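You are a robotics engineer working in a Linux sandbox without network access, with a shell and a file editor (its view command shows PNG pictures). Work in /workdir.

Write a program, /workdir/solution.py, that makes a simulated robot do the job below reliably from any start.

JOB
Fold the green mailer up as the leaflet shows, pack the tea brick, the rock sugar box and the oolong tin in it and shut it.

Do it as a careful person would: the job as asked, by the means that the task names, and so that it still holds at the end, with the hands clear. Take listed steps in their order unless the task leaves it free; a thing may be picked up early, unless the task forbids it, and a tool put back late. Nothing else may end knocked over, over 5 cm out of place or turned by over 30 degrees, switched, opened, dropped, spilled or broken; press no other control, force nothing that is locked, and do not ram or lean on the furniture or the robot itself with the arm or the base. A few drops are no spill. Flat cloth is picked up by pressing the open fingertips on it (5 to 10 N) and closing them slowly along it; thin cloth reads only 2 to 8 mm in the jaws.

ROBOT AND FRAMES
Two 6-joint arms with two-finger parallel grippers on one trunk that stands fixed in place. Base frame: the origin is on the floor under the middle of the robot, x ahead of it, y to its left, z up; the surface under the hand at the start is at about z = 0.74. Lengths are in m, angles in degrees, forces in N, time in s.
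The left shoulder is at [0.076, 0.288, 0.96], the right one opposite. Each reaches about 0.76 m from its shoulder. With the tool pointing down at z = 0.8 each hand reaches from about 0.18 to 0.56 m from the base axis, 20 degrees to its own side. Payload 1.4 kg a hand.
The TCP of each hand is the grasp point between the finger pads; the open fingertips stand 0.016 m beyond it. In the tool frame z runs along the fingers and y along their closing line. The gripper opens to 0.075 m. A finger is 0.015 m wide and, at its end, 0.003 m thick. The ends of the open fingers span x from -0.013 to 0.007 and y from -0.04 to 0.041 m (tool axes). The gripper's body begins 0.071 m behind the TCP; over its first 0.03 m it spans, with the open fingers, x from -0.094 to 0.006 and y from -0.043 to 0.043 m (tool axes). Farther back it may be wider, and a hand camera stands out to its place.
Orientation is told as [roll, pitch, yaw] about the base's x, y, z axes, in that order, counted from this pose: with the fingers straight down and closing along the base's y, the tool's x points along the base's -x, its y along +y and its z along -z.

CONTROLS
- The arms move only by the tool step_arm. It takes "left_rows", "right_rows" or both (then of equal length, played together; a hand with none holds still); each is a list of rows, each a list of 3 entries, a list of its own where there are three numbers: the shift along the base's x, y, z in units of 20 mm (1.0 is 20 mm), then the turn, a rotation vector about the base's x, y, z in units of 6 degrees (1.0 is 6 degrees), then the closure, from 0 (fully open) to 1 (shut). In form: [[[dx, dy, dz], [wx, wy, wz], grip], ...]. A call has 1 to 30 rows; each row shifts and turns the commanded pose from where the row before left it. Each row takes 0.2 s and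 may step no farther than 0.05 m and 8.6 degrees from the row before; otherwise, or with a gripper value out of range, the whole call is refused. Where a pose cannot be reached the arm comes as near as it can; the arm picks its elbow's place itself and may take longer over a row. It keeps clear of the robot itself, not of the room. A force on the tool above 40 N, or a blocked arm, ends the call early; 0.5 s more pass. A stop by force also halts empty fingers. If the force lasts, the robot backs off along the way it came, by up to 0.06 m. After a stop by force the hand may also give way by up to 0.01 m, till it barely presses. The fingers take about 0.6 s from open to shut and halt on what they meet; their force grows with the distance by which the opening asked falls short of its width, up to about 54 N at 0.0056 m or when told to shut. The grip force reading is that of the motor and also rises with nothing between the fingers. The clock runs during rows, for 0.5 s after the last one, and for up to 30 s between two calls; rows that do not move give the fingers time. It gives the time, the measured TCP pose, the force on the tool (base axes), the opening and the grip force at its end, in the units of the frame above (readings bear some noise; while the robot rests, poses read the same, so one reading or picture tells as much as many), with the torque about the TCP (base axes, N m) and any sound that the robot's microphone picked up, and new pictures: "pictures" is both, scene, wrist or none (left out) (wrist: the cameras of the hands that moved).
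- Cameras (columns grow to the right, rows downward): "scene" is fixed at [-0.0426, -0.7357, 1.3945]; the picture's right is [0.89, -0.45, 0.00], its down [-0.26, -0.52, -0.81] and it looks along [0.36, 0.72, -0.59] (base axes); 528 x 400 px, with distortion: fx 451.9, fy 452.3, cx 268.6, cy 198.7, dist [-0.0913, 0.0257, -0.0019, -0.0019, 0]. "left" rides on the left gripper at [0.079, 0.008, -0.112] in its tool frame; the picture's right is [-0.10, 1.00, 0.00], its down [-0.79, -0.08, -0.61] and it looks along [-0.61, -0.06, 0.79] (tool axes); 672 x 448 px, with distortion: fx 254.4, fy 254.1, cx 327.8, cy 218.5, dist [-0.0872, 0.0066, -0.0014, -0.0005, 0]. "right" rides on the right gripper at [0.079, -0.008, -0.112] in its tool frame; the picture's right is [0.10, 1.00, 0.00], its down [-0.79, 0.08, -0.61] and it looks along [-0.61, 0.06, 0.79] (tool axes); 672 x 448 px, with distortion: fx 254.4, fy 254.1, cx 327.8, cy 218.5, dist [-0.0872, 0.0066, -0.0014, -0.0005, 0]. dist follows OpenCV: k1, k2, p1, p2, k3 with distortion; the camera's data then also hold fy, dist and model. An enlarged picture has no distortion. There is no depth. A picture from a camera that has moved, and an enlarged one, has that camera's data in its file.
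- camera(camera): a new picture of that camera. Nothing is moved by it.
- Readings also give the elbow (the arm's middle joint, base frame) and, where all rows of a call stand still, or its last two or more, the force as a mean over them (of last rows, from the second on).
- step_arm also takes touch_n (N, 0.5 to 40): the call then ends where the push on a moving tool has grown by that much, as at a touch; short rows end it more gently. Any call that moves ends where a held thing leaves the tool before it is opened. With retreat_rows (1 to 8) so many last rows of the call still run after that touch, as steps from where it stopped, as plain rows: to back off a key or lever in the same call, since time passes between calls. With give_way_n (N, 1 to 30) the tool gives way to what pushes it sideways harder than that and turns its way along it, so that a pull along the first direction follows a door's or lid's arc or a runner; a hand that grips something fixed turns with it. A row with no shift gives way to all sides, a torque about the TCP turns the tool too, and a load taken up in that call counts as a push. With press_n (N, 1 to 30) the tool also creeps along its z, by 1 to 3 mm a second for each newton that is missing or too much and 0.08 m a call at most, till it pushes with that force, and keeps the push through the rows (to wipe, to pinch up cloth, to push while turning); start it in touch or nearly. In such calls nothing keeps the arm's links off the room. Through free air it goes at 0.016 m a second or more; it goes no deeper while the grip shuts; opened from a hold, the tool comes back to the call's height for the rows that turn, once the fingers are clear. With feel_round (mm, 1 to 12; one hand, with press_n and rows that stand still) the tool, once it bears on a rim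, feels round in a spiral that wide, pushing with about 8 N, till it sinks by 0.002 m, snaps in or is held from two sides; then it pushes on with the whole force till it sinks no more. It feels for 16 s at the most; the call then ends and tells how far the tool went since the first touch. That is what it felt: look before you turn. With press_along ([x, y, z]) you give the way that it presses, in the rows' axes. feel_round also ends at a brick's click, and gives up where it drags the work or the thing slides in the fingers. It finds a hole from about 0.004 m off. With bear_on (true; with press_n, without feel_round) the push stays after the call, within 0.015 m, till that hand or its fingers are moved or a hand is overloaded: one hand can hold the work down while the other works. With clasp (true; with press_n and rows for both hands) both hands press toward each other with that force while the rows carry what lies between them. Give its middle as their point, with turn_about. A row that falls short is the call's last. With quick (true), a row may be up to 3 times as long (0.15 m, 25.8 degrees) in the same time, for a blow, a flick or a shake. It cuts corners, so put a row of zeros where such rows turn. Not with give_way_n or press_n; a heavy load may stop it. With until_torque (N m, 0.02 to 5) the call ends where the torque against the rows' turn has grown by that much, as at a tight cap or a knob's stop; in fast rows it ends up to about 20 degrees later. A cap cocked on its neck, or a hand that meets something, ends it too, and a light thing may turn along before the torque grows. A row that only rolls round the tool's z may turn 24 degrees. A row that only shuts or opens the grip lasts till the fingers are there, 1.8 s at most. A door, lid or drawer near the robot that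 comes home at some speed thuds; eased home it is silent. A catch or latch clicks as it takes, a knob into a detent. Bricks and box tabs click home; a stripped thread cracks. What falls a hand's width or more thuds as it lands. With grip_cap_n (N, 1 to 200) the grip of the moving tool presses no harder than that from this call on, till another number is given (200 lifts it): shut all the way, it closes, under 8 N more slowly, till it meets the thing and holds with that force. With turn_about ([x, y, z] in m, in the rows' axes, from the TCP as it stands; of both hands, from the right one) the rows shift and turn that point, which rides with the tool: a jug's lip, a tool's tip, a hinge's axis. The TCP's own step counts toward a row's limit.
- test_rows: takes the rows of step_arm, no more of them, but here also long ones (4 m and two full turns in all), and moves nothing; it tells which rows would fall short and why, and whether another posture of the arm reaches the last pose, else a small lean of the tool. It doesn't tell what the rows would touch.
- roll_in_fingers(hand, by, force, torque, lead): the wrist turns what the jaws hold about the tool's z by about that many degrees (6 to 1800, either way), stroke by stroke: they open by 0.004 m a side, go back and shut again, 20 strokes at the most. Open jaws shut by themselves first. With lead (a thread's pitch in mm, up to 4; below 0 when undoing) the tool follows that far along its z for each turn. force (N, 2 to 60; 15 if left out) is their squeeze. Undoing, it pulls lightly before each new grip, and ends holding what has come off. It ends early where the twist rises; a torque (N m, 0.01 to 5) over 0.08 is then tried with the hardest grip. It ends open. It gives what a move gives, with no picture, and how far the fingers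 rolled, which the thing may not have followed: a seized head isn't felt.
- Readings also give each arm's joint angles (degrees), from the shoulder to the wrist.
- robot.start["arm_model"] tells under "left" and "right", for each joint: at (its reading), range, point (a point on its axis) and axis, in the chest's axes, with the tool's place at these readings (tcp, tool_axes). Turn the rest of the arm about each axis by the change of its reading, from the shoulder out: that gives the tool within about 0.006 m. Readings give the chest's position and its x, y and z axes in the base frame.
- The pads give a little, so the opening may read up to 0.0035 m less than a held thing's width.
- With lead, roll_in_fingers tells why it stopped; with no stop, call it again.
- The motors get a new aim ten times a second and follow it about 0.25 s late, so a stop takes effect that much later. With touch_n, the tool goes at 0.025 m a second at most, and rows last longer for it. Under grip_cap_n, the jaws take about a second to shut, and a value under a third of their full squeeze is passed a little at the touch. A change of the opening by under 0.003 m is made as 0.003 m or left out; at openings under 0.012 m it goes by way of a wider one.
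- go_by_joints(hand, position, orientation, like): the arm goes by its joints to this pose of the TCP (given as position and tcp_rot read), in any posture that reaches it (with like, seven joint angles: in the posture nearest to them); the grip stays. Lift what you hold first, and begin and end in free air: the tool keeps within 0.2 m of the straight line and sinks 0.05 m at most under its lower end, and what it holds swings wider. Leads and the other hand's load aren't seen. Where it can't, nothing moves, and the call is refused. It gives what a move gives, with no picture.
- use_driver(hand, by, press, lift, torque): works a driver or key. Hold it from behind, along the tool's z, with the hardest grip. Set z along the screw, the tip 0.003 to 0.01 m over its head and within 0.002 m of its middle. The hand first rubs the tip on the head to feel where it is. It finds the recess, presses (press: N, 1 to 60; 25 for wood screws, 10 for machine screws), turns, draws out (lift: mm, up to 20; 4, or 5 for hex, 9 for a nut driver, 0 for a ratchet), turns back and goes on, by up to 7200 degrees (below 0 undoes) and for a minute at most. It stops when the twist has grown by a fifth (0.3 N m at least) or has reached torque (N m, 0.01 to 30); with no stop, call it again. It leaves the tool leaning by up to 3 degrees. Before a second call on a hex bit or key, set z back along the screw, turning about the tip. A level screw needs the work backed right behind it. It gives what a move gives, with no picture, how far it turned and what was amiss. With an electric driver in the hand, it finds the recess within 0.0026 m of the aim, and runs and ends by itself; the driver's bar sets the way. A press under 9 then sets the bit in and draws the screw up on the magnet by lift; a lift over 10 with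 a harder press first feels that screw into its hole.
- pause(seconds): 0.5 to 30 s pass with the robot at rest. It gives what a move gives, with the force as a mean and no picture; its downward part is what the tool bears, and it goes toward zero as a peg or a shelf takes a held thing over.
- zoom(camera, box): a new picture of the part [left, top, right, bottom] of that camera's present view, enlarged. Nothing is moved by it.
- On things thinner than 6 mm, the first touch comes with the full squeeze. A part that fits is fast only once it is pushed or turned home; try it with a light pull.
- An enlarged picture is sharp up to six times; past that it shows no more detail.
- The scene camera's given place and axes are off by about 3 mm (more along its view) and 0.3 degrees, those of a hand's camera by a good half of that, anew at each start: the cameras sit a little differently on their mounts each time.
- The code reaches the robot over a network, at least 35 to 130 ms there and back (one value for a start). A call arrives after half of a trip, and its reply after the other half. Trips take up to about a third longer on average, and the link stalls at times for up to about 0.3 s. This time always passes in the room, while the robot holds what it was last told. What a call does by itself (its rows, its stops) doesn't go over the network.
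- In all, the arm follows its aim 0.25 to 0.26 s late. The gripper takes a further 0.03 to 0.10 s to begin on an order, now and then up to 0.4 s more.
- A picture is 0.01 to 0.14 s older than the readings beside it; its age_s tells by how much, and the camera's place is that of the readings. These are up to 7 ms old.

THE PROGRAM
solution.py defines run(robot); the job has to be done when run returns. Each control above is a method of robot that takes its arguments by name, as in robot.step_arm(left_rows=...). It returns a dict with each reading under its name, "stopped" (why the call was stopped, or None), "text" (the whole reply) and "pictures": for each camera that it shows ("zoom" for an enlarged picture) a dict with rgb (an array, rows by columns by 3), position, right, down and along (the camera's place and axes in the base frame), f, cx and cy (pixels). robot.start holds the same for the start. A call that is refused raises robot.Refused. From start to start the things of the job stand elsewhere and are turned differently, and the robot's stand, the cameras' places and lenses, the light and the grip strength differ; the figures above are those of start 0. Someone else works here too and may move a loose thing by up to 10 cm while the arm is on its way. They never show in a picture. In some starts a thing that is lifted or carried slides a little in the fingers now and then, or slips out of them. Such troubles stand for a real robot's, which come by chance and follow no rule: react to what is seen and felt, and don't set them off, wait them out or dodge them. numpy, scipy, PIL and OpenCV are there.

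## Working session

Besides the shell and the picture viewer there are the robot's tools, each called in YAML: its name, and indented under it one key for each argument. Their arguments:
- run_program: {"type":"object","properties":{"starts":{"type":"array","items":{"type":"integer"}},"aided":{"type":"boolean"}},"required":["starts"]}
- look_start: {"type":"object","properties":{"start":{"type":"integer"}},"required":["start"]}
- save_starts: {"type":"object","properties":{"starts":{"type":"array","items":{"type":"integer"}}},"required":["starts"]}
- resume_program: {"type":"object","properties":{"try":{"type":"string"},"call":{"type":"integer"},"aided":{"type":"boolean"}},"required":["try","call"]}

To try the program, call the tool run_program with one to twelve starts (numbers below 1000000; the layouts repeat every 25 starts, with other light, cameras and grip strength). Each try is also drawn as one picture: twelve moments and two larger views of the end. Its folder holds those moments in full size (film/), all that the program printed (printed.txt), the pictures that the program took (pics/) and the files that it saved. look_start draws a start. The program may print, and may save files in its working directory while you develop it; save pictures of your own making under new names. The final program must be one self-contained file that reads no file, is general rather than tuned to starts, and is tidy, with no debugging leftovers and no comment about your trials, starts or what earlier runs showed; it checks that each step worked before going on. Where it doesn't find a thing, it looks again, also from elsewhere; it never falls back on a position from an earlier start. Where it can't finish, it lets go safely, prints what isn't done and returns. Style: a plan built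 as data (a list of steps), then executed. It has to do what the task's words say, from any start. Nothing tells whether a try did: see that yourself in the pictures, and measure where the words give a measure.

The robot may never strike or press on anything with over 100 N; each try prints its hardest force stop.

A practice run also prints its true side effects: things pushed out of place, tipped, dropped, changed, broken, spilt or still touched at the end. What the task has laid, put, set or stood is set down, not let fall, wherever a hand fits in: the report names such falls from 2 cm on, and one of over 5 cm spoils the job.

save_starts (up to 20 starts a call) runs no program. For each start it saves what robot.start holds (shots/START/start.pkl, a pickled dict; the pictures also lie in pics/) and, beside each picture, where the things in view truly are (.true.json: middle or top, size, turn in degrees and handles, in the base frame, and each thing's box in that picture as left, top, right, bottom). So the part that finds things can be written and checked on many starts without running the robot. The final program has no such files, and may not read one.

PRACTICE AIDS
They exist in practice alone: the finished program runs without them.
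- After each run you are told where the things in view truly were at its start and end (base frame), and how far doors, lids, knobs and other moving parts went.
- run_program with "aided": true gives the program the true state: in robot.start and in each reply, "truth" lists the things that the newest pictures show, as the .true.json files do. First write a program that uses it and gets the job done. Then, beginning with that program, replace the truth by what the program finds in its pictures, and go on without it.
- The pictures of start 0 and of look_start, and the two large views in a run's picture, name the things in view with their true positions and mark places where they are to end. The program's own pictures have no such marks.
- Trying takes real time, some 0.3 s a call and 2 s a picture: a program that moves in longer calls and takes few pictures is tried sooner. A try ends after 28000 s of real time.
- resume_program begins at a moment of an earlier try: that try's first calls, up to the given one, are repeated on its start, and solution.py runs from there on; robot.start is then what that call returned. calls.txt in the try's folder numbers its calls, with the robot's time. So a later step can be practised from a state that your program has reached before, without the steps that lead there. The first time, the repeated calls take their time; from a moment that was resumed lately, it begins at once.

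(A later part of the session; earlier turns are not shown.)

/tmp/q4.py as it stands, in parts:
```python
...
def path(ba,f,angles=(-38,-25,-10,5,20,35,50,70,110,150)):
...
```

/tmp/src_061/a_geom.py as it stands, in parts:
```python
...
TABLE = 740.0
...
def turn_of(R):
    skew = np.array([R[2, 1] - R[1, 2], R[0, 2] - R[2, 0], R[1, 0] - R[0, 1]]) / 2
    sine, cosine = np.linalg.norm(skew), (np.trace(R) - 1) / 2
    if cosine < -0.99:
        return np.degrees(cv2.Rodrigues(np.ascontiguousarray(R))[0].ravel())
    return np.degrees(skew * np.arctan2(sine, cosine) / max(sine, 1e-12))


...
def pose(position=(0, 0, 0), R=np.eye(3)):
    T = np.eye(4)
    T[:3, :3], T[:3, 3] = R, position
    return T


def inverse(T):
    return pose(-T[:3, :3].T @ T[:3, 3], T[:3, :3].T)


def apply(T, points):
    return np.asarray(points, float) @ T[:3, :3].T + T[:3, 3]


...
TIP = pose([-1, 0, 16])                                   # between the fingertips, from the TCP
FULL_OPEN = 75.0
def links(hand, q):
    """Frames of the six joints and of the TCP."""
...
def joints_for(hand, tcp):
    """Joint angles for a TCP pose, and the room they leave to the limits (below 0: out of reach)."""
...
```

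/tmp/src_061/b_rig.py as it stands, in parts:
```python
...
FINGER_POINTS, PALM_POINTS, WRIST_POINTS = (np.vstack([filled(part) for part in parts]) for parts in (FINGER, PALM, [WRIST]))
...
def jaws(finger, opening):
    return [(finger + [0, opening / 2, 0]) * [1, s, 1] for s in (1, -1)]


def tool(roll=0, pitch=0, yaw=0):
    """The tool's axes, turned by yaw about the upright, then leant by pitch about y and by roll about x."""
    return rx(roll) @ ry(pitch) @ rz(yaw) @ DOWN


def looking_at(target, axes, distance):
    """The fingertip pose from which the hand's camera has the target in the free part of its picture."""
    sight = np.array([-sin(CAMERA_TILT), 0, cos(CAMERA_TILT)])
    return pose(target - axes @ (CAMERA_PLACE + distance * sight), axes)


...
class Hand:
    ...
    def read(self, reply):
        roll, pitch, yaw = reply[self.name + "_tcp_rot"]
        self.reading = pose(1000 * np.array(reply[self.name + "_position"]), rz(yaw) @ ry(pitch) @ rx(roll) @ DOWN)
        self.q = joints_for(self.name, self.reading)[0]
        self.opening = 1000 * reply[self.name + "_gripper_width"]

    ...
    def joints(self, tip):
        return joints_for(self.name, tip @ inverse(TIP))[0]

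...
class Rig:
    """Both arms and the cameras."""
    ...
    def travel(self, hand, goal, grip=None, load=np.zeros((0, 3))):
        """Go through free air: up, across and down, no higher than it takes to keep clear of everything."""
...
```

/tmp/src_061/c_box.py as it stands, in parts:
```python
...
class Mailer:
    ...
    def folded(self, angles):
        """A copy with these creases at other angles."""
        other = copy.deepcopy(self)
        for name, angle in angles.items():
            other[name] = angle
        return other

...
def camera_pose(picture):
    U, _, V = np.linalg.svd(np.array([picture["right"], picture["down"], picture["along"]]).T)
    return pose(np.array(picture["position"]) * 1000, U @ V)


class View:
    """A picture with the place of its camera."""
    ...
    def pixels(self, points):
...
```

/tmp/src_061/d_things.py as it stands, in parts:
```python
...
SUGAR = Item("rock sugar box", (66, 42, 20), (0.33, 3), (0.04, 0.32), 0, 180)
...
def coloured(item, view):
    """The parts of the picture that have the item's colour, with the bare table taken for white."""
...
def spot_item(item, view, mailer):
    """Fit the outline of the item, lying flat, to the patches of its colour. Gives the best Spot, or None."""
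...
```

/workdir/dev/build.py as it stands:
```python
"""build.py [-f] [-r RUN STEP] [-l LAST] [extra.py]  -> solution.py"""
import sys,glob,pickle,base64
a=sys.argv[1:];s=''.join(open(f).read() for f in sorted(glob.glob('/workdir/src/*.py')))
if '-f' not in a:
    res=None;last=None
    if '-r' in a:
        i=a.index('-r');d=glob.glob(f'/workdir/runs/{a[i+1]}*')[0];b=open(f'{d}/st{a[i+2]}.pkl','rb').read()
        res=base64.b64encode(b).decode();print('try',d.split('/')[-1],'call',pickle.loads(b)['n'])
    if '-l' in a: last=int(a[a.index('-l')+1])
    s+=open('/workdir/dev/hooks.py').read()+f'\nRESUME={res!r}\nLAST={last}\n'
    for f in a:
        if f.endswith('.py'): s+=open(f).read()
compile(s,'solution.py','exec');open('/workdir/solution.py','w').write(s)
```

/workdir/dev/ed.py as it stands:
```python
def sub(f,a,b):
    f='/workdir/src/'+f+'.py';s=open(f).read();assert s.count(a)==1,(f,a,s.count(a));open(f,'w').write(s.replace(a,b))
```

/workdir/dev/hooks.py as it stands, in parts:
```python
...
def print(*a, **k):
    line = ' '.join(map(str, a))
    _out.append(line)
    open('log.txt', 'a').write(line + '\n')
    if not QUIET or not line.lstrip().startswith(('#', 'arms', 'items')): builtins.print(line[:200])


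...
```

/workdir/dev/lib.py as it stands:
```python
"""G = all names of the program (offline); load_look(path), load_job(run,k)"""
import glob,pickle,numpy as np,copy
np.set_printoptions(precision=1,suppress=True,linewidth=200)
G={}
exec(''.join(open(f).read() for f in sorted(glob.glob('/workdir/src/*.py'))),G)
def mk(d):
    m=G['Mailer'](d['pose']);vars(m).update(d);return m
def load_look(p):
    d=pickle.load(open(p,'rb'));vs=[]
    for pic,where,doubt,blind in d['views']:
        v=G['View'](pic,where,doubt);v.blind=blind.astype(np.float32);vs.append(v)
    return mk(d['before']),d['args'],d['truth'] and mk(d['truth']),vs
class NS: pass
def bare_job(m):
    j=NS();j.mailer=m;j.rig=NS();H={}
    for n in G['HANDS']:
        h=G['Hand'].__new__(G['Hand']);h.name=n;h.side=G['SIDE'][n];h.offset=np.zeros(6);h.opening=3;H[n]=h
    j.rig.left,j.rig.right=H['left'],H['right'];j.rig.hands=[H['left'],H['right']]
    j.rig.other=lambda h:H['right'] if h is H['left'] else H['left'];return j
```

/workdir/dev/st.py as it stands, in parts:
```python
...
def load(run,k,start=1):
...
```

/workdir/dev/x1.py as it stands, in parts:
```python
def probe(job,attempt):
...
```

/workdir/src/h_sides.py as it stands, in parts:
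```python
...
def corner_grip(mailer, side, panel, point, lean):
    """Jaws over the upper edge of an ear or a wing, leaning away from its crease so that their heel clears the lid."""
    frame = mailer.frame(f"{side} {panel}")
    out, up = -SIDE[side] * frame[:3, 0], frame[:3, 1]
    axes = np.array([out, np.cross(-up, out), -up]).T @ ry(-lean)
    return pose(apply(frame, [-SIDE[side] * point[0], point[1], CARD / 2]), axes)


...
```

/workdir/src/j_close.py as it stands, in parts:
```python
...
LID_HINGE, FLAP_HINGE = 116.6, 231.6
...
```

```bash
cd /workdir && cat > /tmp/w1.py <<'E'
import sys; sys.path.insert(0,'dev')
from lib import *
globals().update(G)
from scipy.spatial import cKDTree
def dist(j,tips):
    P=[]
    for h,t in zip(j.rig.hands,tips):
        q=h.joints(t); F=links(h.name,q)
        P.append(dict(palm=apply(t,PALM_POINTS),wrist=apply(F[4],WRIST_POINTS),c=np.array([F[3][:3,3],F[4][:3,3]]),q=q))
    out={a+'-'+b:round(cKDTree(P[0][a]).query(P[1][b])[0].min()) for a in('palm','wrist','c') for b in ('palm','wrist','c') if a<=b and (a=='c')==(b=='c')}
    return out,P[0]['q'],P[0]['c'][1]
for s in (11,14,3):
    st=pickle.load(open(f'runs/068_start{s}/st20.pkl','rb')); m=mk(st['mailer']); j=bare_job(m)
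    print(s,[h['offset'] for h in st['hands']],m['lid'],m['back'])
    for lean,w,lid in((38,98,0),(38,95,0),(30,98,0),(38,95,40)):
        t=m.folded({'left wing':w,'right wing':w,'lid':lid})
        print(lean,w,lid,*dist(j,[corner_grip(t,h.name,'wing',(113,LID_HINGE+82),lean) for h in j.rig.hands]))
E
python3 /tmp/w1.py; ls runs/068_start11/film | head -20; sed -n '528,545p' runs/068_start11/calls.txt | tr '\n' ';'
```

```text
11 [array([ 0.1,  0.3,  0. , -1.7, -2.7,  1.9]), array([-1.5, -0.1,  0.8,  0.4,  0.4, -4. ])] -2.126465623780338 89.99999996653544
38 98 0 {'palm-palm': 63, 'palm-wrist': 56, 'wrist-wrist': 6, 'c-c': 147} [ 35.1  22.1 102.6  25.8 115.   36.8] [ 380.1   74.9 1050. ]
38 95 0 {'palm-palm': 73, 'palm-wrist': 67, 'wrist-wrist': 20, 'c-c': 158} [ 34.5  21.1 104.2  23.8 113.2  33.4] [ 379.5   80.2 1050. ]
30 98 0 {'palm-palm': 67, 'palm-wrist': 63, 'wrist-wrist': 14, 'c-c': 154} [ 32.8  26.4  93.3  36.9 109.1  37.1] [ 404.3   78.4 1059.2]
38 95 40 {'palm-palm': 73, 'palm-wrist': 86, 'wrist-wrist': 53, 'c-c': 158} [ 50.6  28.2 149.1 -67.1 142.3  19.6] [241.3  79.2 925.1]
14 [array([-2.7,  0.5,  0.6,  3.6, -3.3,  2. ]), array([ 0.6, -0.1,  0.9,  0.5,  0.3,  0.9])] -2.034278330735528 89.9999999807495
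38 98 0 {'palm-palm': 63, 'palm-wrist': 55, 'wrist-wrist': 6, 'c-c': 147} [ 34.6  22.5 102.   26.  114.2  36. ] [ 383.7   76.5 1050.3]
38 95 0 {'palm-palm': 73, 'palm-wrist': 66, 'wrist-wrist': 21, 'c-c': 158} [ 34.   21.5 103.5  24.1 112.4  32.6] [ 383.1   81.9 1050.3]
30 98 0 {'palm-palm': 67, 'palm-wrist': 62, 'wrist-wrist': 15, 'c-c': 154} [ 32.3  26.9  92.5  37.2 108.5  36.3] [ 408.    79.9 1059.4]
38 95 40 {'palm-palm': 73, 'palm-wrist': 85, 'wrist-wrist': 53, 'c-c': 158} [ 49.8  27.8 149.2 -66.7 141.   19.4] [244.   82.  926.4]
3 [array([ 0.9, -0.3,  0.3, -2.5,  0.7,  1.8]), array([-1.1,  0.5, -0.1, -0.7, -0.2, -1. ])] -2.062555568847912 90.0
38 98 0 {'palm-palm': 63, 'palm-wrist': 55, 'wrist-wrist': 6, 'c-c': 147} [ 35.6  22.6 101.7  26.7 114.7  37.1] [ 379.8   70.8 1050.6]
38 95 0 {'palm-palm': 73, 'palm-wrist': 67, 'wrist-wrist': 20, 'c-c': 158} [ 35.   21.6 103.3  24.6 112.9  33.7] [ 379.2   76.1 1050.6]
30 98 0 {'palm-palm': 67, 'palm-wrist': 63, 'wrist-wrist': 14, 'c-c': 154} [ 33.3  26.9  92.4  37.7 108.9  37.4] [ 404.1   74.2 1059.6]
38 95 40 {'palm-palm': 73, 'palm-wrist': 85, 'wrist-wrist': 52, 'c-c': 158} [ 51.2  27.6 148.6 -65.2 142.4  20.3] [240.   76.  926.8]
00_0s.png
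01_47s.png
02_134s.png
03_195s.png
04_274s.png
05_505s.png
06_587s.png
07_730s.png
08_849s.png
09_985s.png
10_1251s.png
11_1322s.png
528 1208.1 s camera;529 1215.2 s step_arm;530 1217.0 s step_arm;531 1222.8 s step_arm;532 1223.8 s step_arm;533 1224.9 s step_arm;534 1225.9 s step_arm;535 1227.3 s step_arm;536 1229.7 s step_arm;537 1234.4 s step_arm;538 1235.5 s pause;539 1236.9 s step_arm;540 1238.5 s step_arm;541 1240.2 s step_arm;542 1245.3 s step_arm;543 1250.4 s step_arm;544 1250.5 s camera;545 1250.6 s camera;
```

```bash
cd /workdir && cat >> /tmp/w1.py <<'E'
print()
for lean in (38,32):
  for lid,w in ((0,88),(0,90),(5,92),(10,94),(15,96),(20,97),(20,98),(25,97),(30,96),(36,95)):
        t=m.folded({'left wing':w,'right wing':w,'lid':lid})
        print(lean,w,lid,*dist(j,[corner_grip(t,h.name,'wing',(113,LID_HINGE+82),lean) for h in j.rig.hands])[:2])
E
python3 /tmp/w1.py | tail -20
```

```text
38 88 0 {'palm-palm': 90, 'palm-wrist': 85, 'wrist-wrist': 52, 'c-c': 183} [ 33.5  19.6 106.5  20.6 108.4  26. ]
38 90 0 {'palm-palm': 90, 'palm-wrist': 81, 'wrist-wrist': 44, 'c-c': 176} [ 34.   20.2 105.7  21.7 109.7  28.2]
38 92 5 {'palm-palm': 83, 'palm-wrist': 77, 'wrist-wrist': 35, 'c-c': 169} [ 36.3  17.4 112.4  14.3 114.5  30.3]
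38 94 10 {'palm-palm': 76, 'palm-wrist': 71, 'wrist-wrist': 25, 'c-c': 162} [ 38.8  15.5 118.6   6.9 119.5  32.4]
38 96 15 {'palm-palm': 70, 'palm-wrist': 64, 'wrist-wrist': 17, 'c-c': 154} [ 41.3  14.5 124.3  -0.9 124.6  34.1]
38 97 20 {'palm-palm': 66, 'palm-wrist': 62, 'wrist-wrist': 14, 'c-c': 151} [ 43.6  14.2 130.  -10.  129.1  34.4]
38 98 20 {'palm-palm': 63, 'palm-wrist': 58, 'wrist-wrist': 9, 'c-c': 147} [ 43.8  14.4 129.4  -9.2 129.8  35.6]
38 97 25 {'palm-palm': 66, 'palm-wrist': 64, 'wrist-wrist': 17, 'c-c': 151} [ 45.7  14.9 135.6 -21.  133.1  32.8]
38 96 30 {'palm-palm': 70, 'palm-wrist': 72, 'wrist-wrist': 28, 'c-c': 154} [ 47.6  17.  141.1 -34.2 136.2  29.2]
38 95 36 {'palm-palm': 73, 'palm-wrist': 81, 'wrist-wrist': 43, 'c-c': 158} [ 49.8  22.2 146.4 -52.3 139.8  23.9]
32 88 0 {'palm-palm': 89, 'palm-wrist': 84, 'wrist-wrist': 49, 'c-c': 182} [ 32.1  23.2  98.9  29.9 105.   26.4]
32 90 0 {'palm-palm': 90, 'palm-wrist': 81, 'wrist-wrist': 44, 'c-c': 176} [ 32.5  23.7  98.2  30.8 106.2  28.5]
32 92 5 {'palm-palm': 84, 'palm-wrist': 78, 'wrist-wrist': 35, 'c-c': 170} [ 34.7  20.2 105.6  23.4 110.6  31. ]
32 94 10 {'palm-palm': 78, 'palm-wrist': 73, 'wrist-wrist': 27, 'c-c': 164} [ 37.   17.5 112.4  16.  115.1  33.3]
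32 96 15 {'palm-palm': 72, 'palm-wrist': 67, 'wrist-wrist': 19, 'c-c': 158} [ 39.3  15.5 118.7   8.5 119.9  35.5]
32 97 20 {'palm-palm': 69, 'palm-wrist': 64, 'wrist-wrist': 16, 'c-c': 155} [ 41.6  14.3 124.8   0.  124.3  36.2]
32 98 20 {'palm-palm': 66, 'palm-wrist': 61, 'wrist-wrist': 12, 'c-c': 152} [ 41.8  14.5 124.4   0.7 124.8  37.4]
32 97 25 {'palm-palm': 69, 'palm-wrist': 65, 'wrist-wrist': 18, 'c-c': 155} [ 43.7  13.8 130.9  -9.9 128.2  35.3]
32 96 30 {'palm-palm': 72, 'palm-wrist': 71, 'wrist-wrist': 25, 'c-c': 158} [ 45.7  14.5 136.9 -21.5 131.6  32.6]
32 95 36 {'palm-palm': 75, 'palm-wrist': 79, 'wrist-wrist': 36, 'c-c': 161} [ 48.   17.6 143.1 -37.3 135.6  28.5]
```

```bash
cd /workdir && cat > /tmp/probe.py <<'E'
def run(robot):
    rig = Rig(robot); out = []
    rig.travel(rig.left, looking_at(np.array([400, 200, TABLE]), tool(-40), 420))
    hand = rig.right
    n = 0
    for (roll, pitch, yaw), y, z in product([(0, 0, 0), (0, -25, 0), (0, -50, 0), (0, 0, 90), (0, -25, 90), (0, -25, -90), (40, -15, 0), (0, -70, 0)], (0, -120, -230, -330), (670, 740, 820, 920)):
        tips = [pose([x, y, z], tool(roll, pitch, yaw)) for x in np.arange(480, 130, -12)]
        tips = [t for t in tips if joints_for('right', t @ inverse(TIP))[1] > 1]
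        if len(tips) < 3: continue
        ps = [hand.command] + [t @ inverse(TIP) for t in tips]
        rows = [[((b - a)[:3, 3] / 20).tolist(), (turn_of(b[:3, :3] @ a[:3, :3].T) / 6).tolist(), 0.0] for a, b in zip(ps, ps[1:])]
        try: r = robot.test_rows(right_rows=rows)
        except robot.Refused as e: r = dict(text='REF ' + str(e))
        out.append(((roll, pitch, yaw, y, z), tips, r.get('text')))
        n += 1
        if n in (1, 20): builtins.print(str({k: v for k, v in r.items() if k != 'pictures'})[:700])
    pickle.dump(out, open('probe.pkl', 'wb'))
E
python3 dev/build.py /tmp/probe.py
```

```text
(no output)
```

run_program:
  starts: [6]

```text
start 6: the program crashed; ended at 0 s after 0 calls; force stops 0; side effects: none; picture: runs/069_start6/film.png
truly, at the start (base frame, m): green mailer middle [0.406, -0.004, 0.741], turned -107.0 degrees; tea brick middle [0.388, -0.309, 0.749], turned -31.0 degrees; green mailer inside top [0.41, -0.005, 0.743], turned -107.0 degrees; rock sugar box middle [0.511, -0.383, 0.75], turned 25.0 degrees; oolong tin middle [0.313, 0.193, 0.75], turned -149.0 degrees; green mailer right inner wall middle [0.351, -0.187, 0.741], turned to 0.0 degrees (shut 90.0, open 0.0); green mailer front wall middle [0.322, 0.021, 0.741], turned to 0.0 degrees (shut 90.0, open 0.0); green mailer right wall top middle [0.36, -0.157, 0.741], turned to 0.0 degrees (shut 90.0, open 0.0); green mailer right outer wall middle [0.37, -0.126, 0.741], turned to -0.0 degrees (shut 90.0, open 0.0); green mailer right back ear middle [0.455, -0.144, 0.741], turned to 0.0 degrees (shut 90.0, open 0.0); green mailer left front ear middle [0.358, 0.137, 0.741], turned to -0.0 degrees (shut 90.0, open 0.0); green mailer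 right front ear middle [0.288, -0.095, 0.741], turned to -0.0 degrees (shut 90.0, open 0.0); green mailer right lid wing middle [0.544, -0.158, 0.741], turned to 0.0 degrees (shut 90.0, open 0.0); green mailer left outer wall middle [0.443, 0.119, 0.741], turned to -0.0 degrees (shut 90.0, open 0.0); green mailer left wall top middle [0.452, 0.15, 0.741], turned to 0.0 degrees (shut 90.0, open 0.0); green mailer back wall middle [0.491, -0.029, 0.741], turned to -0.0 degrees (shut 90.0, open 0.0)
truly, at the end (base frame, m): green mailer middle [0.406, -0.004, 0.741], turned -107.0 degrees; tea brick middle [0.388, -0.309, 0.749], turned -31.0 degrees; green mailer inside top [0.41, -0.005, 0.743], turned -107.0 degrees; rock sugar box middle [0.511, -0.383, 0.75], turned 25.0 degrees; oolong tin middle [0.313, 0.193, 0.75], turned -149.0 degrees; green mailer right inner wall middle [0.351, -0.187, 0.741], turned to 0.0 degrees (shut 90.0, open 0.0); green mailer front wall middle [0.322, 0.021, 0.741], turned to 0.0 degrees (shut 90.0, open 0.0); green mailer right wall top middle [0.36, -0.157, 0.741], turned to 0.0 degrees (shut 90.0, open 0.0); green mailer right outer wall middle [0.37, -0.126, 0.741], turned to -0.0 degrees (shut 90.0, open 0.0); green mailer right back ear middle [0.455, -0.144, 0.741], turned to 0.0 degrees (shut 90.0, open 0.0); green mailer left front ear middle [0.358, 0.137, 0.741], turned to -0.0 degrees (shut 90.0, open 0.0); green mailer right front ear middle [0.288, -0.095, 0.741], turned to -0.0 degrees (shut 90.0, open 0.0); green mailer right lid wing middle [0.544, -0.158, 0.741], turned to 0.0 degrees (shut 90.0, open 0.0); green mailer left outer wall middle [0.443, 0.119, 0.741], turned to -0.0 degrees (shut 90.0, open 0.0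); green mailer left wall top middle [0.452, 0.15, 0.741], turned to 0.0 degrees (shut 90.0, open 0.0); green mailer back wall middle [0.491, -0.029, 0.741], turned to -0.0 degrees (shut 90.0, open 0.0)
truly, parts that move: green mailer right inner wall turns from 90 (shut) to 0 (open) degrees: 0 at the start, 0 to 0 on the way, 0 at the end; green mailer front wall turns from 90 (shut) to 0 (open) degrees: 0 at the start, 0 to 0 on the way, 0 at the end; green mailer right wall top turns from 90 (shut) to 0 (open) degrees: 0 at the start, 0 to 0 on the way, 0 at the end; green mailer right outer wall turns from 90 (shut) to 0 (open) degrees: -0 at the start, -0 to -0 on the way, -0 at the end; green mailer right back ear turns from 90 (shut) to 0 (open) degrees: 0 at the start, 0 to 0 on the way, 0 at the end; green mailer left front ear turns from 90 (shut) to 0 (open) degrees: -0 at the start, -0 to -0 on the way, -0 at the end; green mailer right front ear turns from 90 (shut) to 0 (open) degrees: -0 at the start, -0 to -0 on the way, -0 at the end; green mailer right lid wing turns from 90 (shut) to 0 (open) degrees: 0 at the start, 0 to 0 on the way, 0 at the end
Traceback (most recent call last):
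  File "solution.py", line 2161, in run
    rig.travel(rig.left, looking_at(np.array([400, 200, TABLE]), tool(-40), 420))
    ~~~~~~~~~~^^^^^^^^^^^^^^^^^^^^^^^^^^^^^^^^^^^^^^^^^^^^^^^^^^^^^^^^^^^^^^^^^^^
  File "solution.py", line 375, in travel
    raise Trouble("a pose is out of reach")
<run_path>.Trouble: a pose is out of reach
```

```bash
cd /workdir && sed -i 's/np.array(\[400, 200, TABLE\])/np.array([400, 70, TABLE])/' /tmp/probe.py && python3 dev/build.py /tmp/probe.py
```

```text
(no output)
```

run_program:
  starts: [6]
  aided: true

```text
start 6: the program ran to its end; ended at 13 s after 121 calls; force stops 0; side effects: none; picture: runs/070_start6/film.png
truly, at the start (base frame, m): green mailer middle [0.406, -0.004, 0.741], turned -107.0 degrees; tea brick middle [0.388, -0.309, 0.749], turned -31.0 degrees; green mailer inside top [0.41, -0.005, 0.743], turned -107.0 degrees; rock sugar box middle [0.511, -0.383, 0.75], turned 25.0 degrees; oolong tin middle [0.313, 0.193, 0.75], turned -149.0 degrees; green mailer right inner wall middle [0.351, -0.187, 0.741], turned to 0.0 degrees (shut 90.0, open 0.0); green mailer front wall middle [0.322, 0.021, 0.741], turned to 0.0 degrees (shut 90.0, open 0.0); green mailer right wall top middle [0.36, -0.157, 0.741], turned to 0.0 degrees (shut 90.0, open 0.0); green mailer right outer wall middle [0.37, -0.126, 0.741], turned to -0.0 degrees (shut 90.0, open 0.0); green mailer right back ear middle [0.455, -0.144, 0.741], turned to 0.0 degrees (shut 90.0, open 0.0); green mailer left front ear middle [0.358, 0.137, 0.741], turned to -0.0 degrees (shut 90.0, open 0.0); green mailer right front ear middle [0.288, -0.095, 0.741], turned to -0.0 degrees (shut 90.0, open 0.0); green mailer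 right lid wing middle [0.544, -0.158, 0.741], turned to 0.0 degrees (shut 90.0, open 0.0); green mailer left outer wall middle [0.443, 0.119, 0.741], turned to -0.0 degrees (shut 90.0, open 0.0); green mailer left wall top middle [0.452, 0.15, 0.741], turned to 0.0 degrees (shut 90.0, open 0.0); green mailer back wall middle [0.491, -0.029, 0.741], turned to -0.0 degrees (shut 90.0, open 0.0)
truly, at the end (base frame, m): green mailer middle [0.406, -0.004, 0.741], turned -107.0 degrees; tea brick middle [0.388, -0.309, 0.749], turned -31.0 degrees; green mailer inside top [0.41, -0.005, 0.743], turned -107.0 degrees; rock sugar box middle [0.511, -0.383, 0.75], turned 25.0 degrees; oolong tin middle [0.313, 0.193, 0.75], turned -149.0 degrees; green mailer right inner wall middle [0.351, -0.187, 0.741], turned to 0.0 degrees (shut 90.0, open 0.0); green mailer right wall top middle [0.36, -0.157, 0.741], turned to 0.0 degrees (shut 90.0, open 0.0); green mailer right outer wall middle [0.37, -0.126, 0.741], turned to -0.0 degrees (shut 90.0, open 0.0); green mailer right back ear middle [0.455, -0.144, 0.741], turned to 0.0 degrees (shut 90.0, open 0.0); green mailer left front ear middle [0.358, 0.137, 0.741], turned to -0.0 degrees (shut 90.0, open 0.0); green mailer left inner wall middle [0.461, 0.18, 0.741], turned to 0.0 degrees (shut 90.0, open 0.0); green mailer right front ear middle [0.288, -0.095, 0.741], turned to -0.0 degrees (shut 90.0, open 0.0); green mailer left wall top middle [0.452, 0.15, 0.741], turned to 0.0 degrees (shut 90.0, open 0.0); green mailer right lid wing middle [0.544, -0.158, 0.741], turned to 0.0 degrees (shut 90.0, open 0.0); green mailer left outer wall middle [0.443, 0.119, 0.741], turned to -0.0 degrees (shut 90.0, open 0.0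); green mailer back wall middle [0.491, -0.029, 0.741], turned to -0.0 degrees (shut 90.0, open 0.0)
truly, parts that move: green mailer right inner wall turns from 90 (shut) to 0 (open) degrees: 0 at the start, 0 to 0 on the way, 0 at the end; green mailer front wall turns from 90 (shut) to 0 (open) degrees: 0 at the start, 0 to 0 on the way, 0 at the end; green mailer right wall top turns from 90 (shut) to 0 (open) degrees: 0 at the start, 0 to 0 on the way, 0 at the end; green mailer right outer wall turns from 90 (shut) to 0 (open) degrees: -0 at the start, -0 to -0 on the way, -0 at the end; green mailer right back ear turns from 90 (shut) to 0 (open) degrees: 0 at the start, 0 to 0 on the way, 0 at the end; green mailer left front ear turns from 90 (shut) to 0 (open) degrees: -0 at the start, -0 to -0 on the way, -0 at the end; green mailer right front ear turns from 90 (shut) to 0 (open) degrees: -0 at the start, -0 to -0 on the way, -0 at the end; green mailer right lid wing turns from 90 (shut) to 0 (open) degrees: 0 at the start, 0 to 0 on the way, 0 at the end
{'stopped': None, 'text': "right hand would fall short: row 18, 19, 20, 21, 22, 23, 24, 25, 26, 27, 28 (row 18: the arm would meet the robot's body; short by 0.015 m and 0.0 degrees; no clear posture reaches the last pose from here)", 'right hand would fall short': "row 18, 19, 20, 21, 22, 23, 24, 25, 26, 27, 28 (row 18: the arm would meet the robot's body; short by 0.015 m and 0.0 degrees; no clear posture reaches the last pose from here)", 'truth': [{'name': 'green mailer', 'centre': [0.406, -0.004, 0.741], 'size': [0.196, 0.118, 0.003], 'yaw': -107.0, 'tilt': 0, 'foot_top_z': [0.74, 0.743]}, {'name': 'tea brick', 'centre': [0.388, -0.309, 0.749], 'size': [0.07, 0.045, 0.018], 'yaw': -31.0
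{'stopped': None, 'text': "right hand would fall short: row 30 (row 30: the arm would meet the robot's body; short by 0.005 m and 0.0 degrees; no clear posture reaches the last pose from here; it does with the tool turned by [-14.0, 0.0, -6.0] degrees about the base axes)", 'right hand would fall short': "row 30 (row 30: the arm would meet the robot's body; short by 0.005 m and 0.0 degrees; no clear posture reaches the last pose from here; it does with the tool turned by [-14.0, 0.0, -6.0] degrees about the base axes)", 'truth': [{'name': 'green mailer', 'centre': [0.406, -0.004, 0.741], 'size': [0.196, 0.118, 0.003], 'yaw': -107.0, 'tilt': 0, 'foot_top_z': [0.74, 0.743]}, {'name': 'tea bric
```

```bash
cd /workdir && cat > /tmp/b1.py <<'E'
import sys,re; sys.path.insert(0,'dev')
from lib import *
globals().update(G)
P=pickle.load(open('runs/070_start6/probe.pkl','rb'))
for key,tips,text in P:
    m=re.search(r"\(row (\d+): ([^;]*); short by ([\d.]+)",text)
    if not m: 
        t=tips[-1]; continue
    k=int(m.group(1))-1; t=tips[k].copy(); 
    if 'body' not in m.group(2): print(key,m.group(2),k); continue
    t[0,3]+=1000*float(m.group(3))
    F=links('right',joints_for('right',t@inverse(TIP))[0])
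    print(key,'tip %.0f'%t[0,3],'cam',apply(t,[88,0,-136]).round(),'J5',F[4][:3,3].round(),'J4',F[3][:3,3].round())
E
python3 /tmp/b1.py | tr -s ' ' | sed 's/\. / /g; s/\.\]/]/g'
```

```text
(0, 0, 0, 0, 670) tip 267 cam [179 0 806] J5 [310 0 852] J4 [310 0 926]
(0, 0, 0, 0, 740) tip 173 cam [ 85 0 876] J5 [216 0 922] J4 [216 0 996]
(0, 0, 0, 0, 820) tip 172 cam [ 84 0 956] J5 [ 215 -0 1002] J4 [ 215 0 1076]
(0, 0, 0, -120, 670) tip 267 cam [ 179 -120 806] J5 [ 310 -120 852] J4 [ 310 -120 926]
(0, 0, 0, -120, 740) tip 172 cam [ 84 -120 876] J5 [ 215 -120 922] J4 [ 215 -120 996]
(0, 0, 0, -120, 820) tip 173 cam [ 85 -120 956] J5 [ 216 -120 1002] J4 [ 216 -120 1076]
(0, 0, 0, -230, 670) tip 267 cam [ 179 -230 806] J5 [ 310 -230 852] J4 [ 310 -230 926]
(0, 0, 0, -230, 740) tip 202 cam [ 114 -230 876] J5 [ 245 -230 922] J4 [ 245 -230 996]
(0, 0, 0, -230, 820) tip 201 cam [ 113 -230 956] J5 [ 244 -230 1002] J4 [ 244 -230 1076]
(0, 0, 0, -330, 670) tip 269 cam [ 181 -330 806] J5 [ 312 -330 852] J4 [ 312 -330 926]
(0, 0, 0, -330, 740) tip 207 cam [ 119 -330 876] J5 [ 250 -330 922] J4 [ 250 -330 996]
(0, 0, 0, -330, 820) tip 221 cam [ 133 -330 956] J5 [ 264 -330 1002] J4 [ 264 -330 1076]
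(0, 0, 0, -330, 920) tip 137 cam [ 49 -330 1056] J5 [ 180 -330 1102] J4 [ 180 -330 1176]
(0, -25, 0, 0, 670) tip 242 cam [105 0 756] J5 [204 -0 853] J4 [198 -13 926]
(0, -25, 0, 0, 740) tip 317 cam [180 0 826] J5 [279 0 923] J4 [267 -16 995]
(0, -25, 0, 0, 820) tip 190 cam [ 53 0 906] J5 [ 152 0 1003] J4 [ 149 -10 1077]
(0, -25, 0, 0, 920) tip 137 cam [ -0 0 1006] J5 [ 99 -0 1103] J4 [ 98 -4 1177]
(0, -25, 0, -120, 670) tip 240 cam [ 103 -120 756] J5 [ 202 -120 853] J4 [ 189 -136 924]
(0, -25, 0, -120, 740) tip 317 cam [ 180 -120 826] J5 [ 279 -120 923] J4 [ 260 -136 993]
(0, -25, 0, -120, 820) tip 190 cam [ 53 -120 906] J5 [ 152 -120 1003] J4 [ 145 -134 1076]
(0, -25, 0, -230, 670) tip 241 cam [ 104 -230 756] J5 [ 203 -230 853] J4 [ 177 -243 922]
(0, -25, 0, -230, 740) tip 317 cam [ 180 -230 826] J5 [ 279 -230 923] J4 [ 250 -239 991]
(0, -25, 0, -230, 820) tip 234 cam [ 97 -230 906] J5 [ 196 -230 1003] J4 [ 171 -243 1072]
(0, -25, 0, -230, 920) tip 150 cam [ 13 -230 1006] J5 [ 112 -230 1103] J4 [ 100 -246 1175]
(0, -25, 0, -330, 670) tip 240 cam [ 103 -330 756] J5 [ 202 -330 853] J4 [ 172 -324 921]
(0, -25, 0, -330, 740) tip 316 cam [ 179 -330 826] J5 [ 278 -330 923] J4 [ 247 -326 991]
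(0, -25, 0, -330, 820) tip 248 cam [ 111 -330 906] J5 [ 210 -330 1003] J4 [ 180 -324 1071]
(0, -25, 0, -330, 920) tip 249 cam [ 112 -330 1006] J5 [ 211 -330 1103] J4 [ 181 -324 1171]
(0, -50, 0, 0, 670) tip 333 cam [172 0 690] J5 [221 0 820] J4 [204 -32 885]
(0, -50, 0, 0, 740) tip 307 cam [146 0 760] J5 [195 -0 890] J4 [182 -30 957]
(0, -50, 0, 0, 820) tip 337 cam [176 0 840] J5 [225 -0 970] J4 [ 207 -32 1034]
(0, -50, 0, 0, 920) tip 157 cam [ -4 0 940] J5 [ 45 -0 1070] J4 [ 45 4 1144]
(0, -50, 0, -120, 670) tip 352 cam [ 191 -120 690] J5 [ 240 -120 820] J4 [ 206 -154 877]
(0, -50, 0, -120, 740) tip 308 cam [ 147 -120 760] J5 [ 196 -120 890] J4 [ 170 -154 950]
(0, -50, 0, -120, 820) tip 336 cam [ 175 -120 840] J5 [ 224 -120 970] J4 [ 193 -154 1028]
(0, -50, 0, -230, 670) tip 372 cam [ 211 -230 690] J5 [ 260 -230 820] J4 [ 208 -248 869]
(0, -50, 0, -230, 820) tip 337 cam [ 176 -230 840] J5 [ 225 -230 970] J4 [ 175 -251 1020]
(0, -50, 0, -230, 920) tip 279 cam [ 118 -230 940] J5 [ 167 -230 1070] J4 [ 123 -259 1123]
(0, -50, 0, -330, 820) tip 337 cam [ 176 -330 840] J5 [ 225 -330 970] J4 [ 170 -320 1018]
(0, -50, 0, -330, 920) tip 297 cam [ 136 -330 940] J5 [ 185 -330 1070] J4 [ 131 -317 1118]
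(0, 0, 90, 0, 670) tip 192 cam [192 -88 806] J5 [192 43 852] J4 [192 43 926]
(0, 0, 90, 0, 740) tip 228 cam [228 -88 876] J5 [228 43 922] J4 [228 43 996]
(0, 0, 90, 0, 820) tip 213 cam [213 -88 956] J5 [ 213 43 1002] J4 [ 213 43 1076]
(0, 0, 90, -120, 670) tip 193 cam [ 193 -208 806] J5 [193 -77 852] J4 [193 -77 926]
(0, 0, 90, -120, 740) tip 228 cam [ 228 -208 876] J5 [228 -77 922] J4 [228 -77 996]
(0, 0, 90, -120, 820) tip 214 cam [ 214 -208 956] J5 [ 214 -77 1002] J4 [ 214 -77 1076]
(0, 0, 90, -230, 670) tip 193 cam [ 193 -318 806] J5 [ 193 -187 852] J4 [ 193 -187 926]
(0, 0, 90, -230, 740) tip 228 cam [ 228 -318 876] J5 [ 228 -187 922] J4 [ 228 -187 996]
(0, 0, 90, -230, 820) tip 214 cam [ 214 -318 956] J5 [ 214 -187 1002] J4 [ 214 -187 1076]
(0, 0, 90, -230, 920) tip 139 cam [ 139 -318 1056] J5 [ 139 -187 1102] J4 [ 139 -187 1176]
(0, 0, 90, -330, 670) tip 193 cam [ 193 -418 806] J5 [ 193 -287 852] J4 [ 193 -287 926]
(0, 0, 90, -330, 740) tip 228 cam [ 228 -418 876] J5 [ 228 -287 922] J4 [ 228 -287 996]
(0, 0, 90, -330, 820) tip 214 cam [ 214 -418 956] J5 [ 214 -287 1002] J4 [ 214 -287 1076]
(0, 0, 90, -330, 920) tip 181 cam [ 181 -418 1056] J5 [ 181 -287 1102] J4 [ 181 -287 1176]
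(0, -25, 90, 0, 670) tip 276 cam [219 -88 793] J5 [199 43 835] J4 [194 31 908]
(0, -25, 90, 0, 740) tip 252 cam [195 -88 863] J5 [175 43 905] J4 [172 33 978]
(0, -25, 90, 0, 820) tip 252 cam [195 -88 943] J5 [175 43 985] J4 [ 172 33 1058]
(0, -25, 90, -120, 670) tip 276 cam [ 219 -208 793] J5 [199 -77 835] J4 [190 -92 907]
(0, -25, 90, -120, 740) tip 252 cam [ 195 -208 863] J5 [175 -77 905] J4 [168 -91 978]
(0, -25, 90, -120, 820) tip 252 cam [ 195 -208 943] J5 [175 -77 985] J4 [ 168 -91 1058]
(0, -25, 90, -230, 670) tip 276 cam [ 219 -318 793] J5 [ 199 -187 835] J4 [ 179 -203 905]
(0, -25, 90, -230, 740) tip 252 cam [ 195 -318 863] J5 [ 175 -187 905] J4 [ 158 -203 975]
(0, -25, 90, -230, 820) tip 252 cam [ 195 -318 943] J5 [ 175 -187 985] J4 [ 158 -203 1055]
(0, -25, 90, -230, 920) tip 178 cam [ 121 -318 1043] J5 [ 101 -187 1085] J4 [ 97 -198 1158]
(0, -25, 90, -330, 670) tip 284 cam [ 227 -418 793] J5 [ 207 -287 835] J4 [ 176 -290 902]
(0, -25, 90, -330, 820) tip 252 cam [ 195 -418 943] J5 [ 175 -287 985] J4 [ 144 -290 1052]
(0, -25, 90, -330, 920) tip 222 cam [ 165 -418 1043] J5 [ 145 -287 1085] J4 [ 114 -292 1152]
(0, -25, -90, -230, 670) tip 282 cam [ 225 -142 793] J5 [ 205 -273 835] J4 [ 175 -279 902]
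(0, -25, -90, -230, 820) tip 250 cam [ 193 -142 943] J5 [ 173 -273 985] J4 [ 143 -280 1053]
(0, -25, -90, -230, 920) tip 221 cam [ 164 -142 1043] J5 [ 144 -273 1085] J4 [ 115 -282 1153]
(0, -25, -90, -330, 670) tip 276 cam [ 219 -242 793] J5 [ 199 -373 835] J4 [ 174 -360 904]
(0, -25, -90, -330, 820) tip 250 cam [ 193 -242 943] J5 [ 173 -373 985] J4 [ 150 -358 1054]
(0, -25, -90, -330, 920) tip 216 cam [ 159 -242 1043] J5 [ 139 -373 1085] J4 [ 121 -357 1155]
(40, -15, 0, 0, 670) tip 249 cam [129 -70 753] J5 [ 243 -120 813] J4 [ 209 -154 870]
(40, -15, 0, 0, 740) tip 300 cam [180 -70 823] J5 [ 294 -120 883] J4 [ 258 -148 942]
(40, -15, 0, 0, 820) tip 193 cam [ 73 -70 903] J5 [ 187 -120 963] J4 [ 159 -160 1019]
(40, -15, 0, -120, 670) tip 246 cam [ 126 -190 753] J5 [ 240 -240 813] J4 [ 204 -252 877]
(40, -15, 0, -120, 740) tip 300 cam [ 180 -190 823] J5 [ 294 -240 883] J4 [ 260 -249 948]
(40, -15, 0, -120, 820) tip 207 cam [ 87 -190 903] J5 [ 201 -240 963] J4 [ 164 -256 1026]
(40, -15, 0, -230, 670) tip 205 cam [ 85 -300 753] J5 [ 199 -350 813] J4 [ 196 -349 887]
(40, -15, 0, -230, 740) tip 300 cam [ 180 -300 823] J5 [ 294 -350 883] J4 [ 283 -348 956]
(40, -15, 0, -230, 820) tip 237 cam [ 117 -300 903] J5 [ 231 -350 963] J4 [ 224 -348 1037]
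(40, -15, 0, -230, 920) tip 251 cam [ 131 -300 1003] J5 [ 245 -350 1063] J4 [ 237 -348 1137]
(40, -15, 0, -330, 670) tip 192 cam [ 72 -400 753] J5 [ 186 -450 813] J4 [ 205 -472 882]
(40, -15, 0, -330, 740) tip 300 cam [ 180 -400 823] J5 [ 294 -450 883] J4 [ 304 -457 957]
(40, -15, 0, -330, 820) tip 194 cam [ 74 -400 903] J5 [ 188 -450 963] J4 [ 207 -472 1032]
(40, -15, 0, -330, 920) tip 137 cam [ 17 -400 1003] J5 [ 131 -450 1063] J4 [ 148 -485 1127]
(0, -70, 0, 0, 670) tip 399 cam [241 0 634] J5 [242 0 773] J4 [211 -52 815]
(0, -70, 0, 0, 740) tip 387 cam [229 0 704] J5 [230 0 843] J4 [201 -52 887]
(0, -70, 0, 0, 820) tip 336 cam [178 0 784] J5 [179 -0 923] J4 [160 -49 975]
(0, -70, 0, 0, 920) tip 189 cam [ 31 0 884] J5 [ 32 0 1023] J4 [ 31 18 1095]
(0, -70, 0, -120, 670) joint 4 at its end (1 is at the shoulder) 2
(0, -70, 0, -120, 740) tip 412 cam [ 254 -120 704] J5 [ 255 -120 843] J4 [ 207 -165 876]
(0, -70, 0, -120, 820) tip 336 cam [ 178 -120 784] J5 [ 179 -120 923] J4 [ 145 -172 963]
(0, -70, 0, -230, 920) tip 268 cam [ 110 -230 884] J5 [ 111 -230 1023] J4 [ 74 -281 1062]
(0, -70, 0, -330, 920) joint 2 at its end (1 is at the shoulder) 18
```

```bash
cd /workdir && cat >> /tmp/b1.py <<'E'
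print('---')
pts=np.vstack(jaws(FINGER_POINTS,75)+[PALM_POINTS]); print(len(pts))
res=[]
for key,tips,text in P:
    m=re.search(r"\(row (\d+): ([^;]*); short by ([\d.]+)",text)
    if m and 'body' in m.group(2):
        k=int(m.group(1))-1; t=tips[k].copy(); t[0,3]+=1000*float(m.group(3))
        p=apply(t,pts); res.append((round(np.minimum(np.maximum(p[:,0]-163,p[:,2]-850),np.maximum(p[:,0]-105,p[:,2]-1070)).min()),key))
print(sorted(res)[::-1][:16]); print(np.histogram([r[0] for r in res],[-200,-30,-15,-8,-4,0,4,8,15,100]))
E
python3 /tmp/b1.py | sed -n '/---/,$p'; ls runs/068_start9/pics | sed -n '/^4[2-4]/p' | grep png | tr '\n' ' '
```

```text
---
469
[(51, (0, -70, 0, -120, 740)), (38, (0, -70, 0, 0, 670)), (26, (0, -70, 0, 0, 740)), (23, (0, -50, 0, -230, 670)), (14, (0, 0, 90, -330, 920)), (11, (0, 0, 0, -330, 820)), (10, (0, -25, 90, 0, 820)), (10, (0, -25, 90, -120, 820)), (10, (0, -25, 90, -230, 820)), (10, (0, -25, 90, -330, 920)), (10, (0, -25, 90, -330, 820)), (9, (0, -25, -90, -230, 920)), (9, (0, -25, -90, -230, 820)), (9, (0, -25, -90, -330, 820)), (8, (0, -25, -90, -330, 920)), (6, (0, -50, 0, -330, 920))]
(array([30,  6,  9,  9,  7,  8, 10, 11,  4]), array([-200,  -30,  -15,   -8,   -4,    0,    4,    8,   15,  100]))
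433_left.png 434_right.png 435_scene.png 447_right.png 
```

```bash
cd /workdir && python3 - <<'E'
import sys; sys.path.insert(0,'dev')
from ed import sub
sub('b_rig','''        """How far the arm is from its limits, and its wrist from the robot's body, at this pose."""
        wrist = apply(tip, [-43, 0, -182])
        return min(joints_for(self.name, tip @ inverse(TIP))[1],
                   max(wrist[0] - 205, abs(wrist[1]) - 330) / 3)
''','''        """How far the arm is from its limits, and its gripper and wrist from the robot's body, at this pose."""
        q, room = joints_for(self.name, tip @ inverse(TIP))
        if room < 0:
            return room
        frames = links(self.name, q - self.offset)
        x, _, z = np.vstack([apply(frames[-1] @ TIP, OPEN_GRIPPER)] + [F[:3, 3] - 48 for F in frames[3:5]]).T
        return min(room, *(np.maximum(x - front, z - top).min() / 2 for front, top in BODY))
''')
sub('b_rig','''def tool(roll=0''','''OPEN_GRIPPER = np.vstack(jaws(FINGER_POINTS, FULL_OPEN) + [PALM_POINTS])
BODY = ((168, 855), (112, 1075))     # front and top of the beam that bears the arms, and of the shoulders on it


def tool(roll=0''')
E
ls runs/068_start9/pics | grep png | sed -n '/^4[2-7]/p' | tr '\n' ' '; sed -n '426,450p' runs/068_start9/calls.txt | tr '\n' ';'; cat dev/mont.py
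```

```text
433_left.png 434_right.png 435_scene.png 447_right.png 451_right.png 470_right.png 472_right.png 474_right.png 426 1023.6 s camera;427 1030.3 s step_arm;428 1032.9 s step_arm;429 1033.9 s step_arm;430 1034.9 s step_arm;431 1035.9 s step_arm;432 1036.0 s camera;433 1042.7 s step_arm;434 1045.2 s step_arm;435 1045.3 s camera;436 1052.1 s step_arm;437 1054.7 s step_arm;438 1055.7 s step_arm;439 1056.7 s step_arm;440 1057.7 s step_arm;441 1057.8 s camera;442 1064.4 s step_arm;443 1067.0 s step_arm;444 1067.1 s camera;445 1073.9 s step_arm;446 1076.5 s step_arm;447 1077.5 s step_arm;448 1078.4 s step_arm;449 1079.4 s step_arm;450 1079.5 s camera;import sys
from PIL import Image
def mont(files,out='/workdir/view/a.png',cols=3,scale=1):
    ims=[Image.open(f).convert('RGB') for f in files]
    ims=[i.resize((int(i.width*scale),int(i.height*scale)),Image.LANCZOS) for i in ims]
    w=max(i.width for i in ims);h=max(i.height for i in ims)
    W=Image.new('RGB',(w*min(cols,len(ims)),h*((len(ims)+cols-1)//cols)))
    for k,i in enumerate(ims): W.paste(i,(w*(k%cols),h*(k//cols)))
    W.save(out)
if __name__=='__main__':
    mont(sys.argv[3:],cols=int(sys.argv[1]),scale=float(sys.argv[2]))
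```

```bash
cd /workdir && python3 dev/mont.py 2 0.8 runs/068_start9/pics/447_right.png runs/068_start9/pics/451_right.png runs/068_start9/pics/470_right.png runs/068_start9/pics/472_right.png; ls runs/068_start9/pics | wc -l; cat runs/068_start9/pics/447_right.json | head -c 600
```

```text
266
{"position": [0.1853, -0.3626, 0.8905], "right": [0.8824, 0.4643, -0.076], "down": [0.2309, -0.2866, 0.9298], "along": [0.41, -0.838, -0.3601], "f": 254.4, "cx": 327.8, "cy": 218.5, "fy": 254.1, "dist": [-0.0872, 0.0066, -0.0014, -0.0005, 0], "model": "radial", "age_s": 0.038}
```

View /workdir/view/a.png

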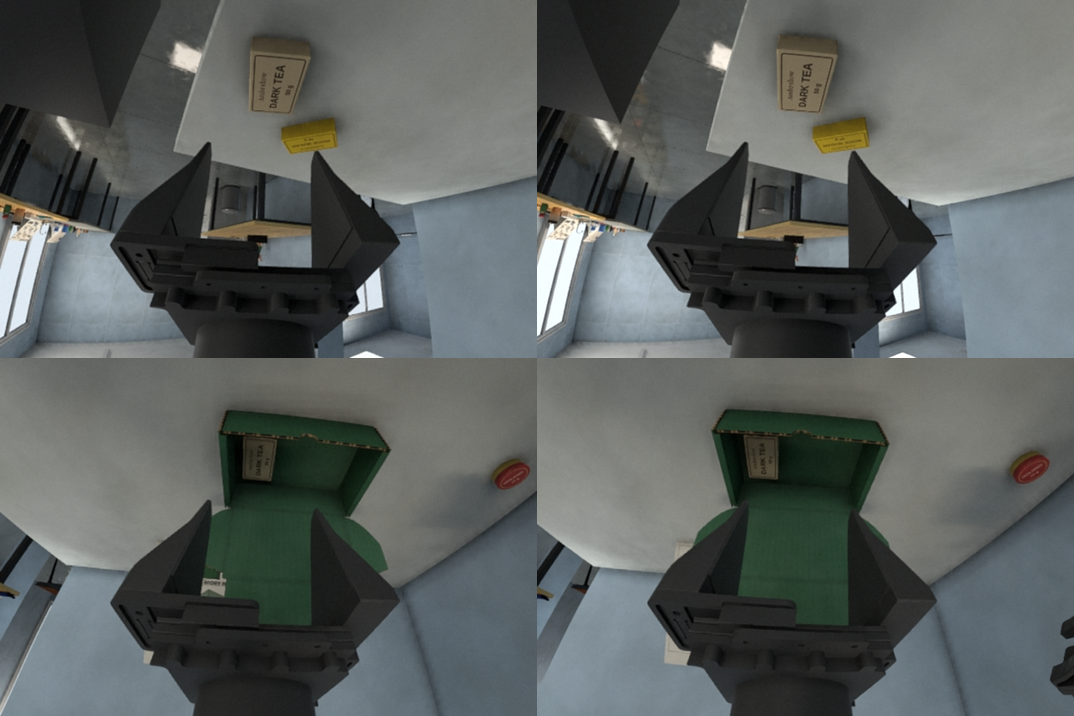

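```bash
cd /workdir && ls runs/068_start9/pics | grep png | tail -22 | tr '\n' ' '; cat > /tmp/s1.py <<'E'
import sys,json; sys.path.insert(0,'dev')
from lib import *
globals().update(G)
from PIL import Image
st=pickle.load(open('runs/068_start9/st18.pkl','rb')); m=mk(st['mailer'])
for f in sorted(glob.glob('runs/068_start9/pics/*right.png'))[-6:]:
    c=json.load(open(f[:-3]+'json')); c['rgb']=np.array(Image.open(f).convert('RGB'))
    v=View(c,camera_pose(c),(1,1))
    grid = np.mgrid[340:640:12, -480:480:12, TABLE:TABLE + 1].reshape(3, -1, 1).transpose(2, 1, 0)
    t=v.read(v.rgb,v.pixels(grid))[0]; s=spot_item(SUGAR,v,m)
    print(f[-13:],v.pose[:3,3],(~np.isnan(t[:,0])).sum(),coloured(SUGAR,v).sum(),s and (s.place[:2,3],s.support))
E
python3 /tmp/s1.py; python3 dev/mont.py 2 0.8 $(ls runs/068_start9/pics/*right.png | tail -2)
```

```text
531_right.png 534_right.png 538_right.png 541_right.png 545_right.png 549_right.png 553_right.png 556_right.png 561_right.png 568_left.png 569_right.png 570_scene.png 572_right.png 576_right.png 579_right.png 585_right.png 588_right.png 594_right.png 598_right.png 602_right.png 605_right.png 608_right.png 588_right.png [ 250.6 -540.6 1057.2] 1393 2770 (array([ 332.3, -540. ]), 73)
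594_right.png [ 419.9 -427.8  891.3] 1 0 None
598_right.png [ 251.6 -540.  1055.7] 1393 2825 (array([ 332.3, -540.1]), 75)
602_right.png [ 419.6 -427.1  891.4] 2 0 None
605_right.png [ 250.5 -541.3 1057.6] 1398 2792 (array([ 332.1, -540.3]), 73)
608_right.png [ 419.7 -427.4  890.8] 2 0 None
```

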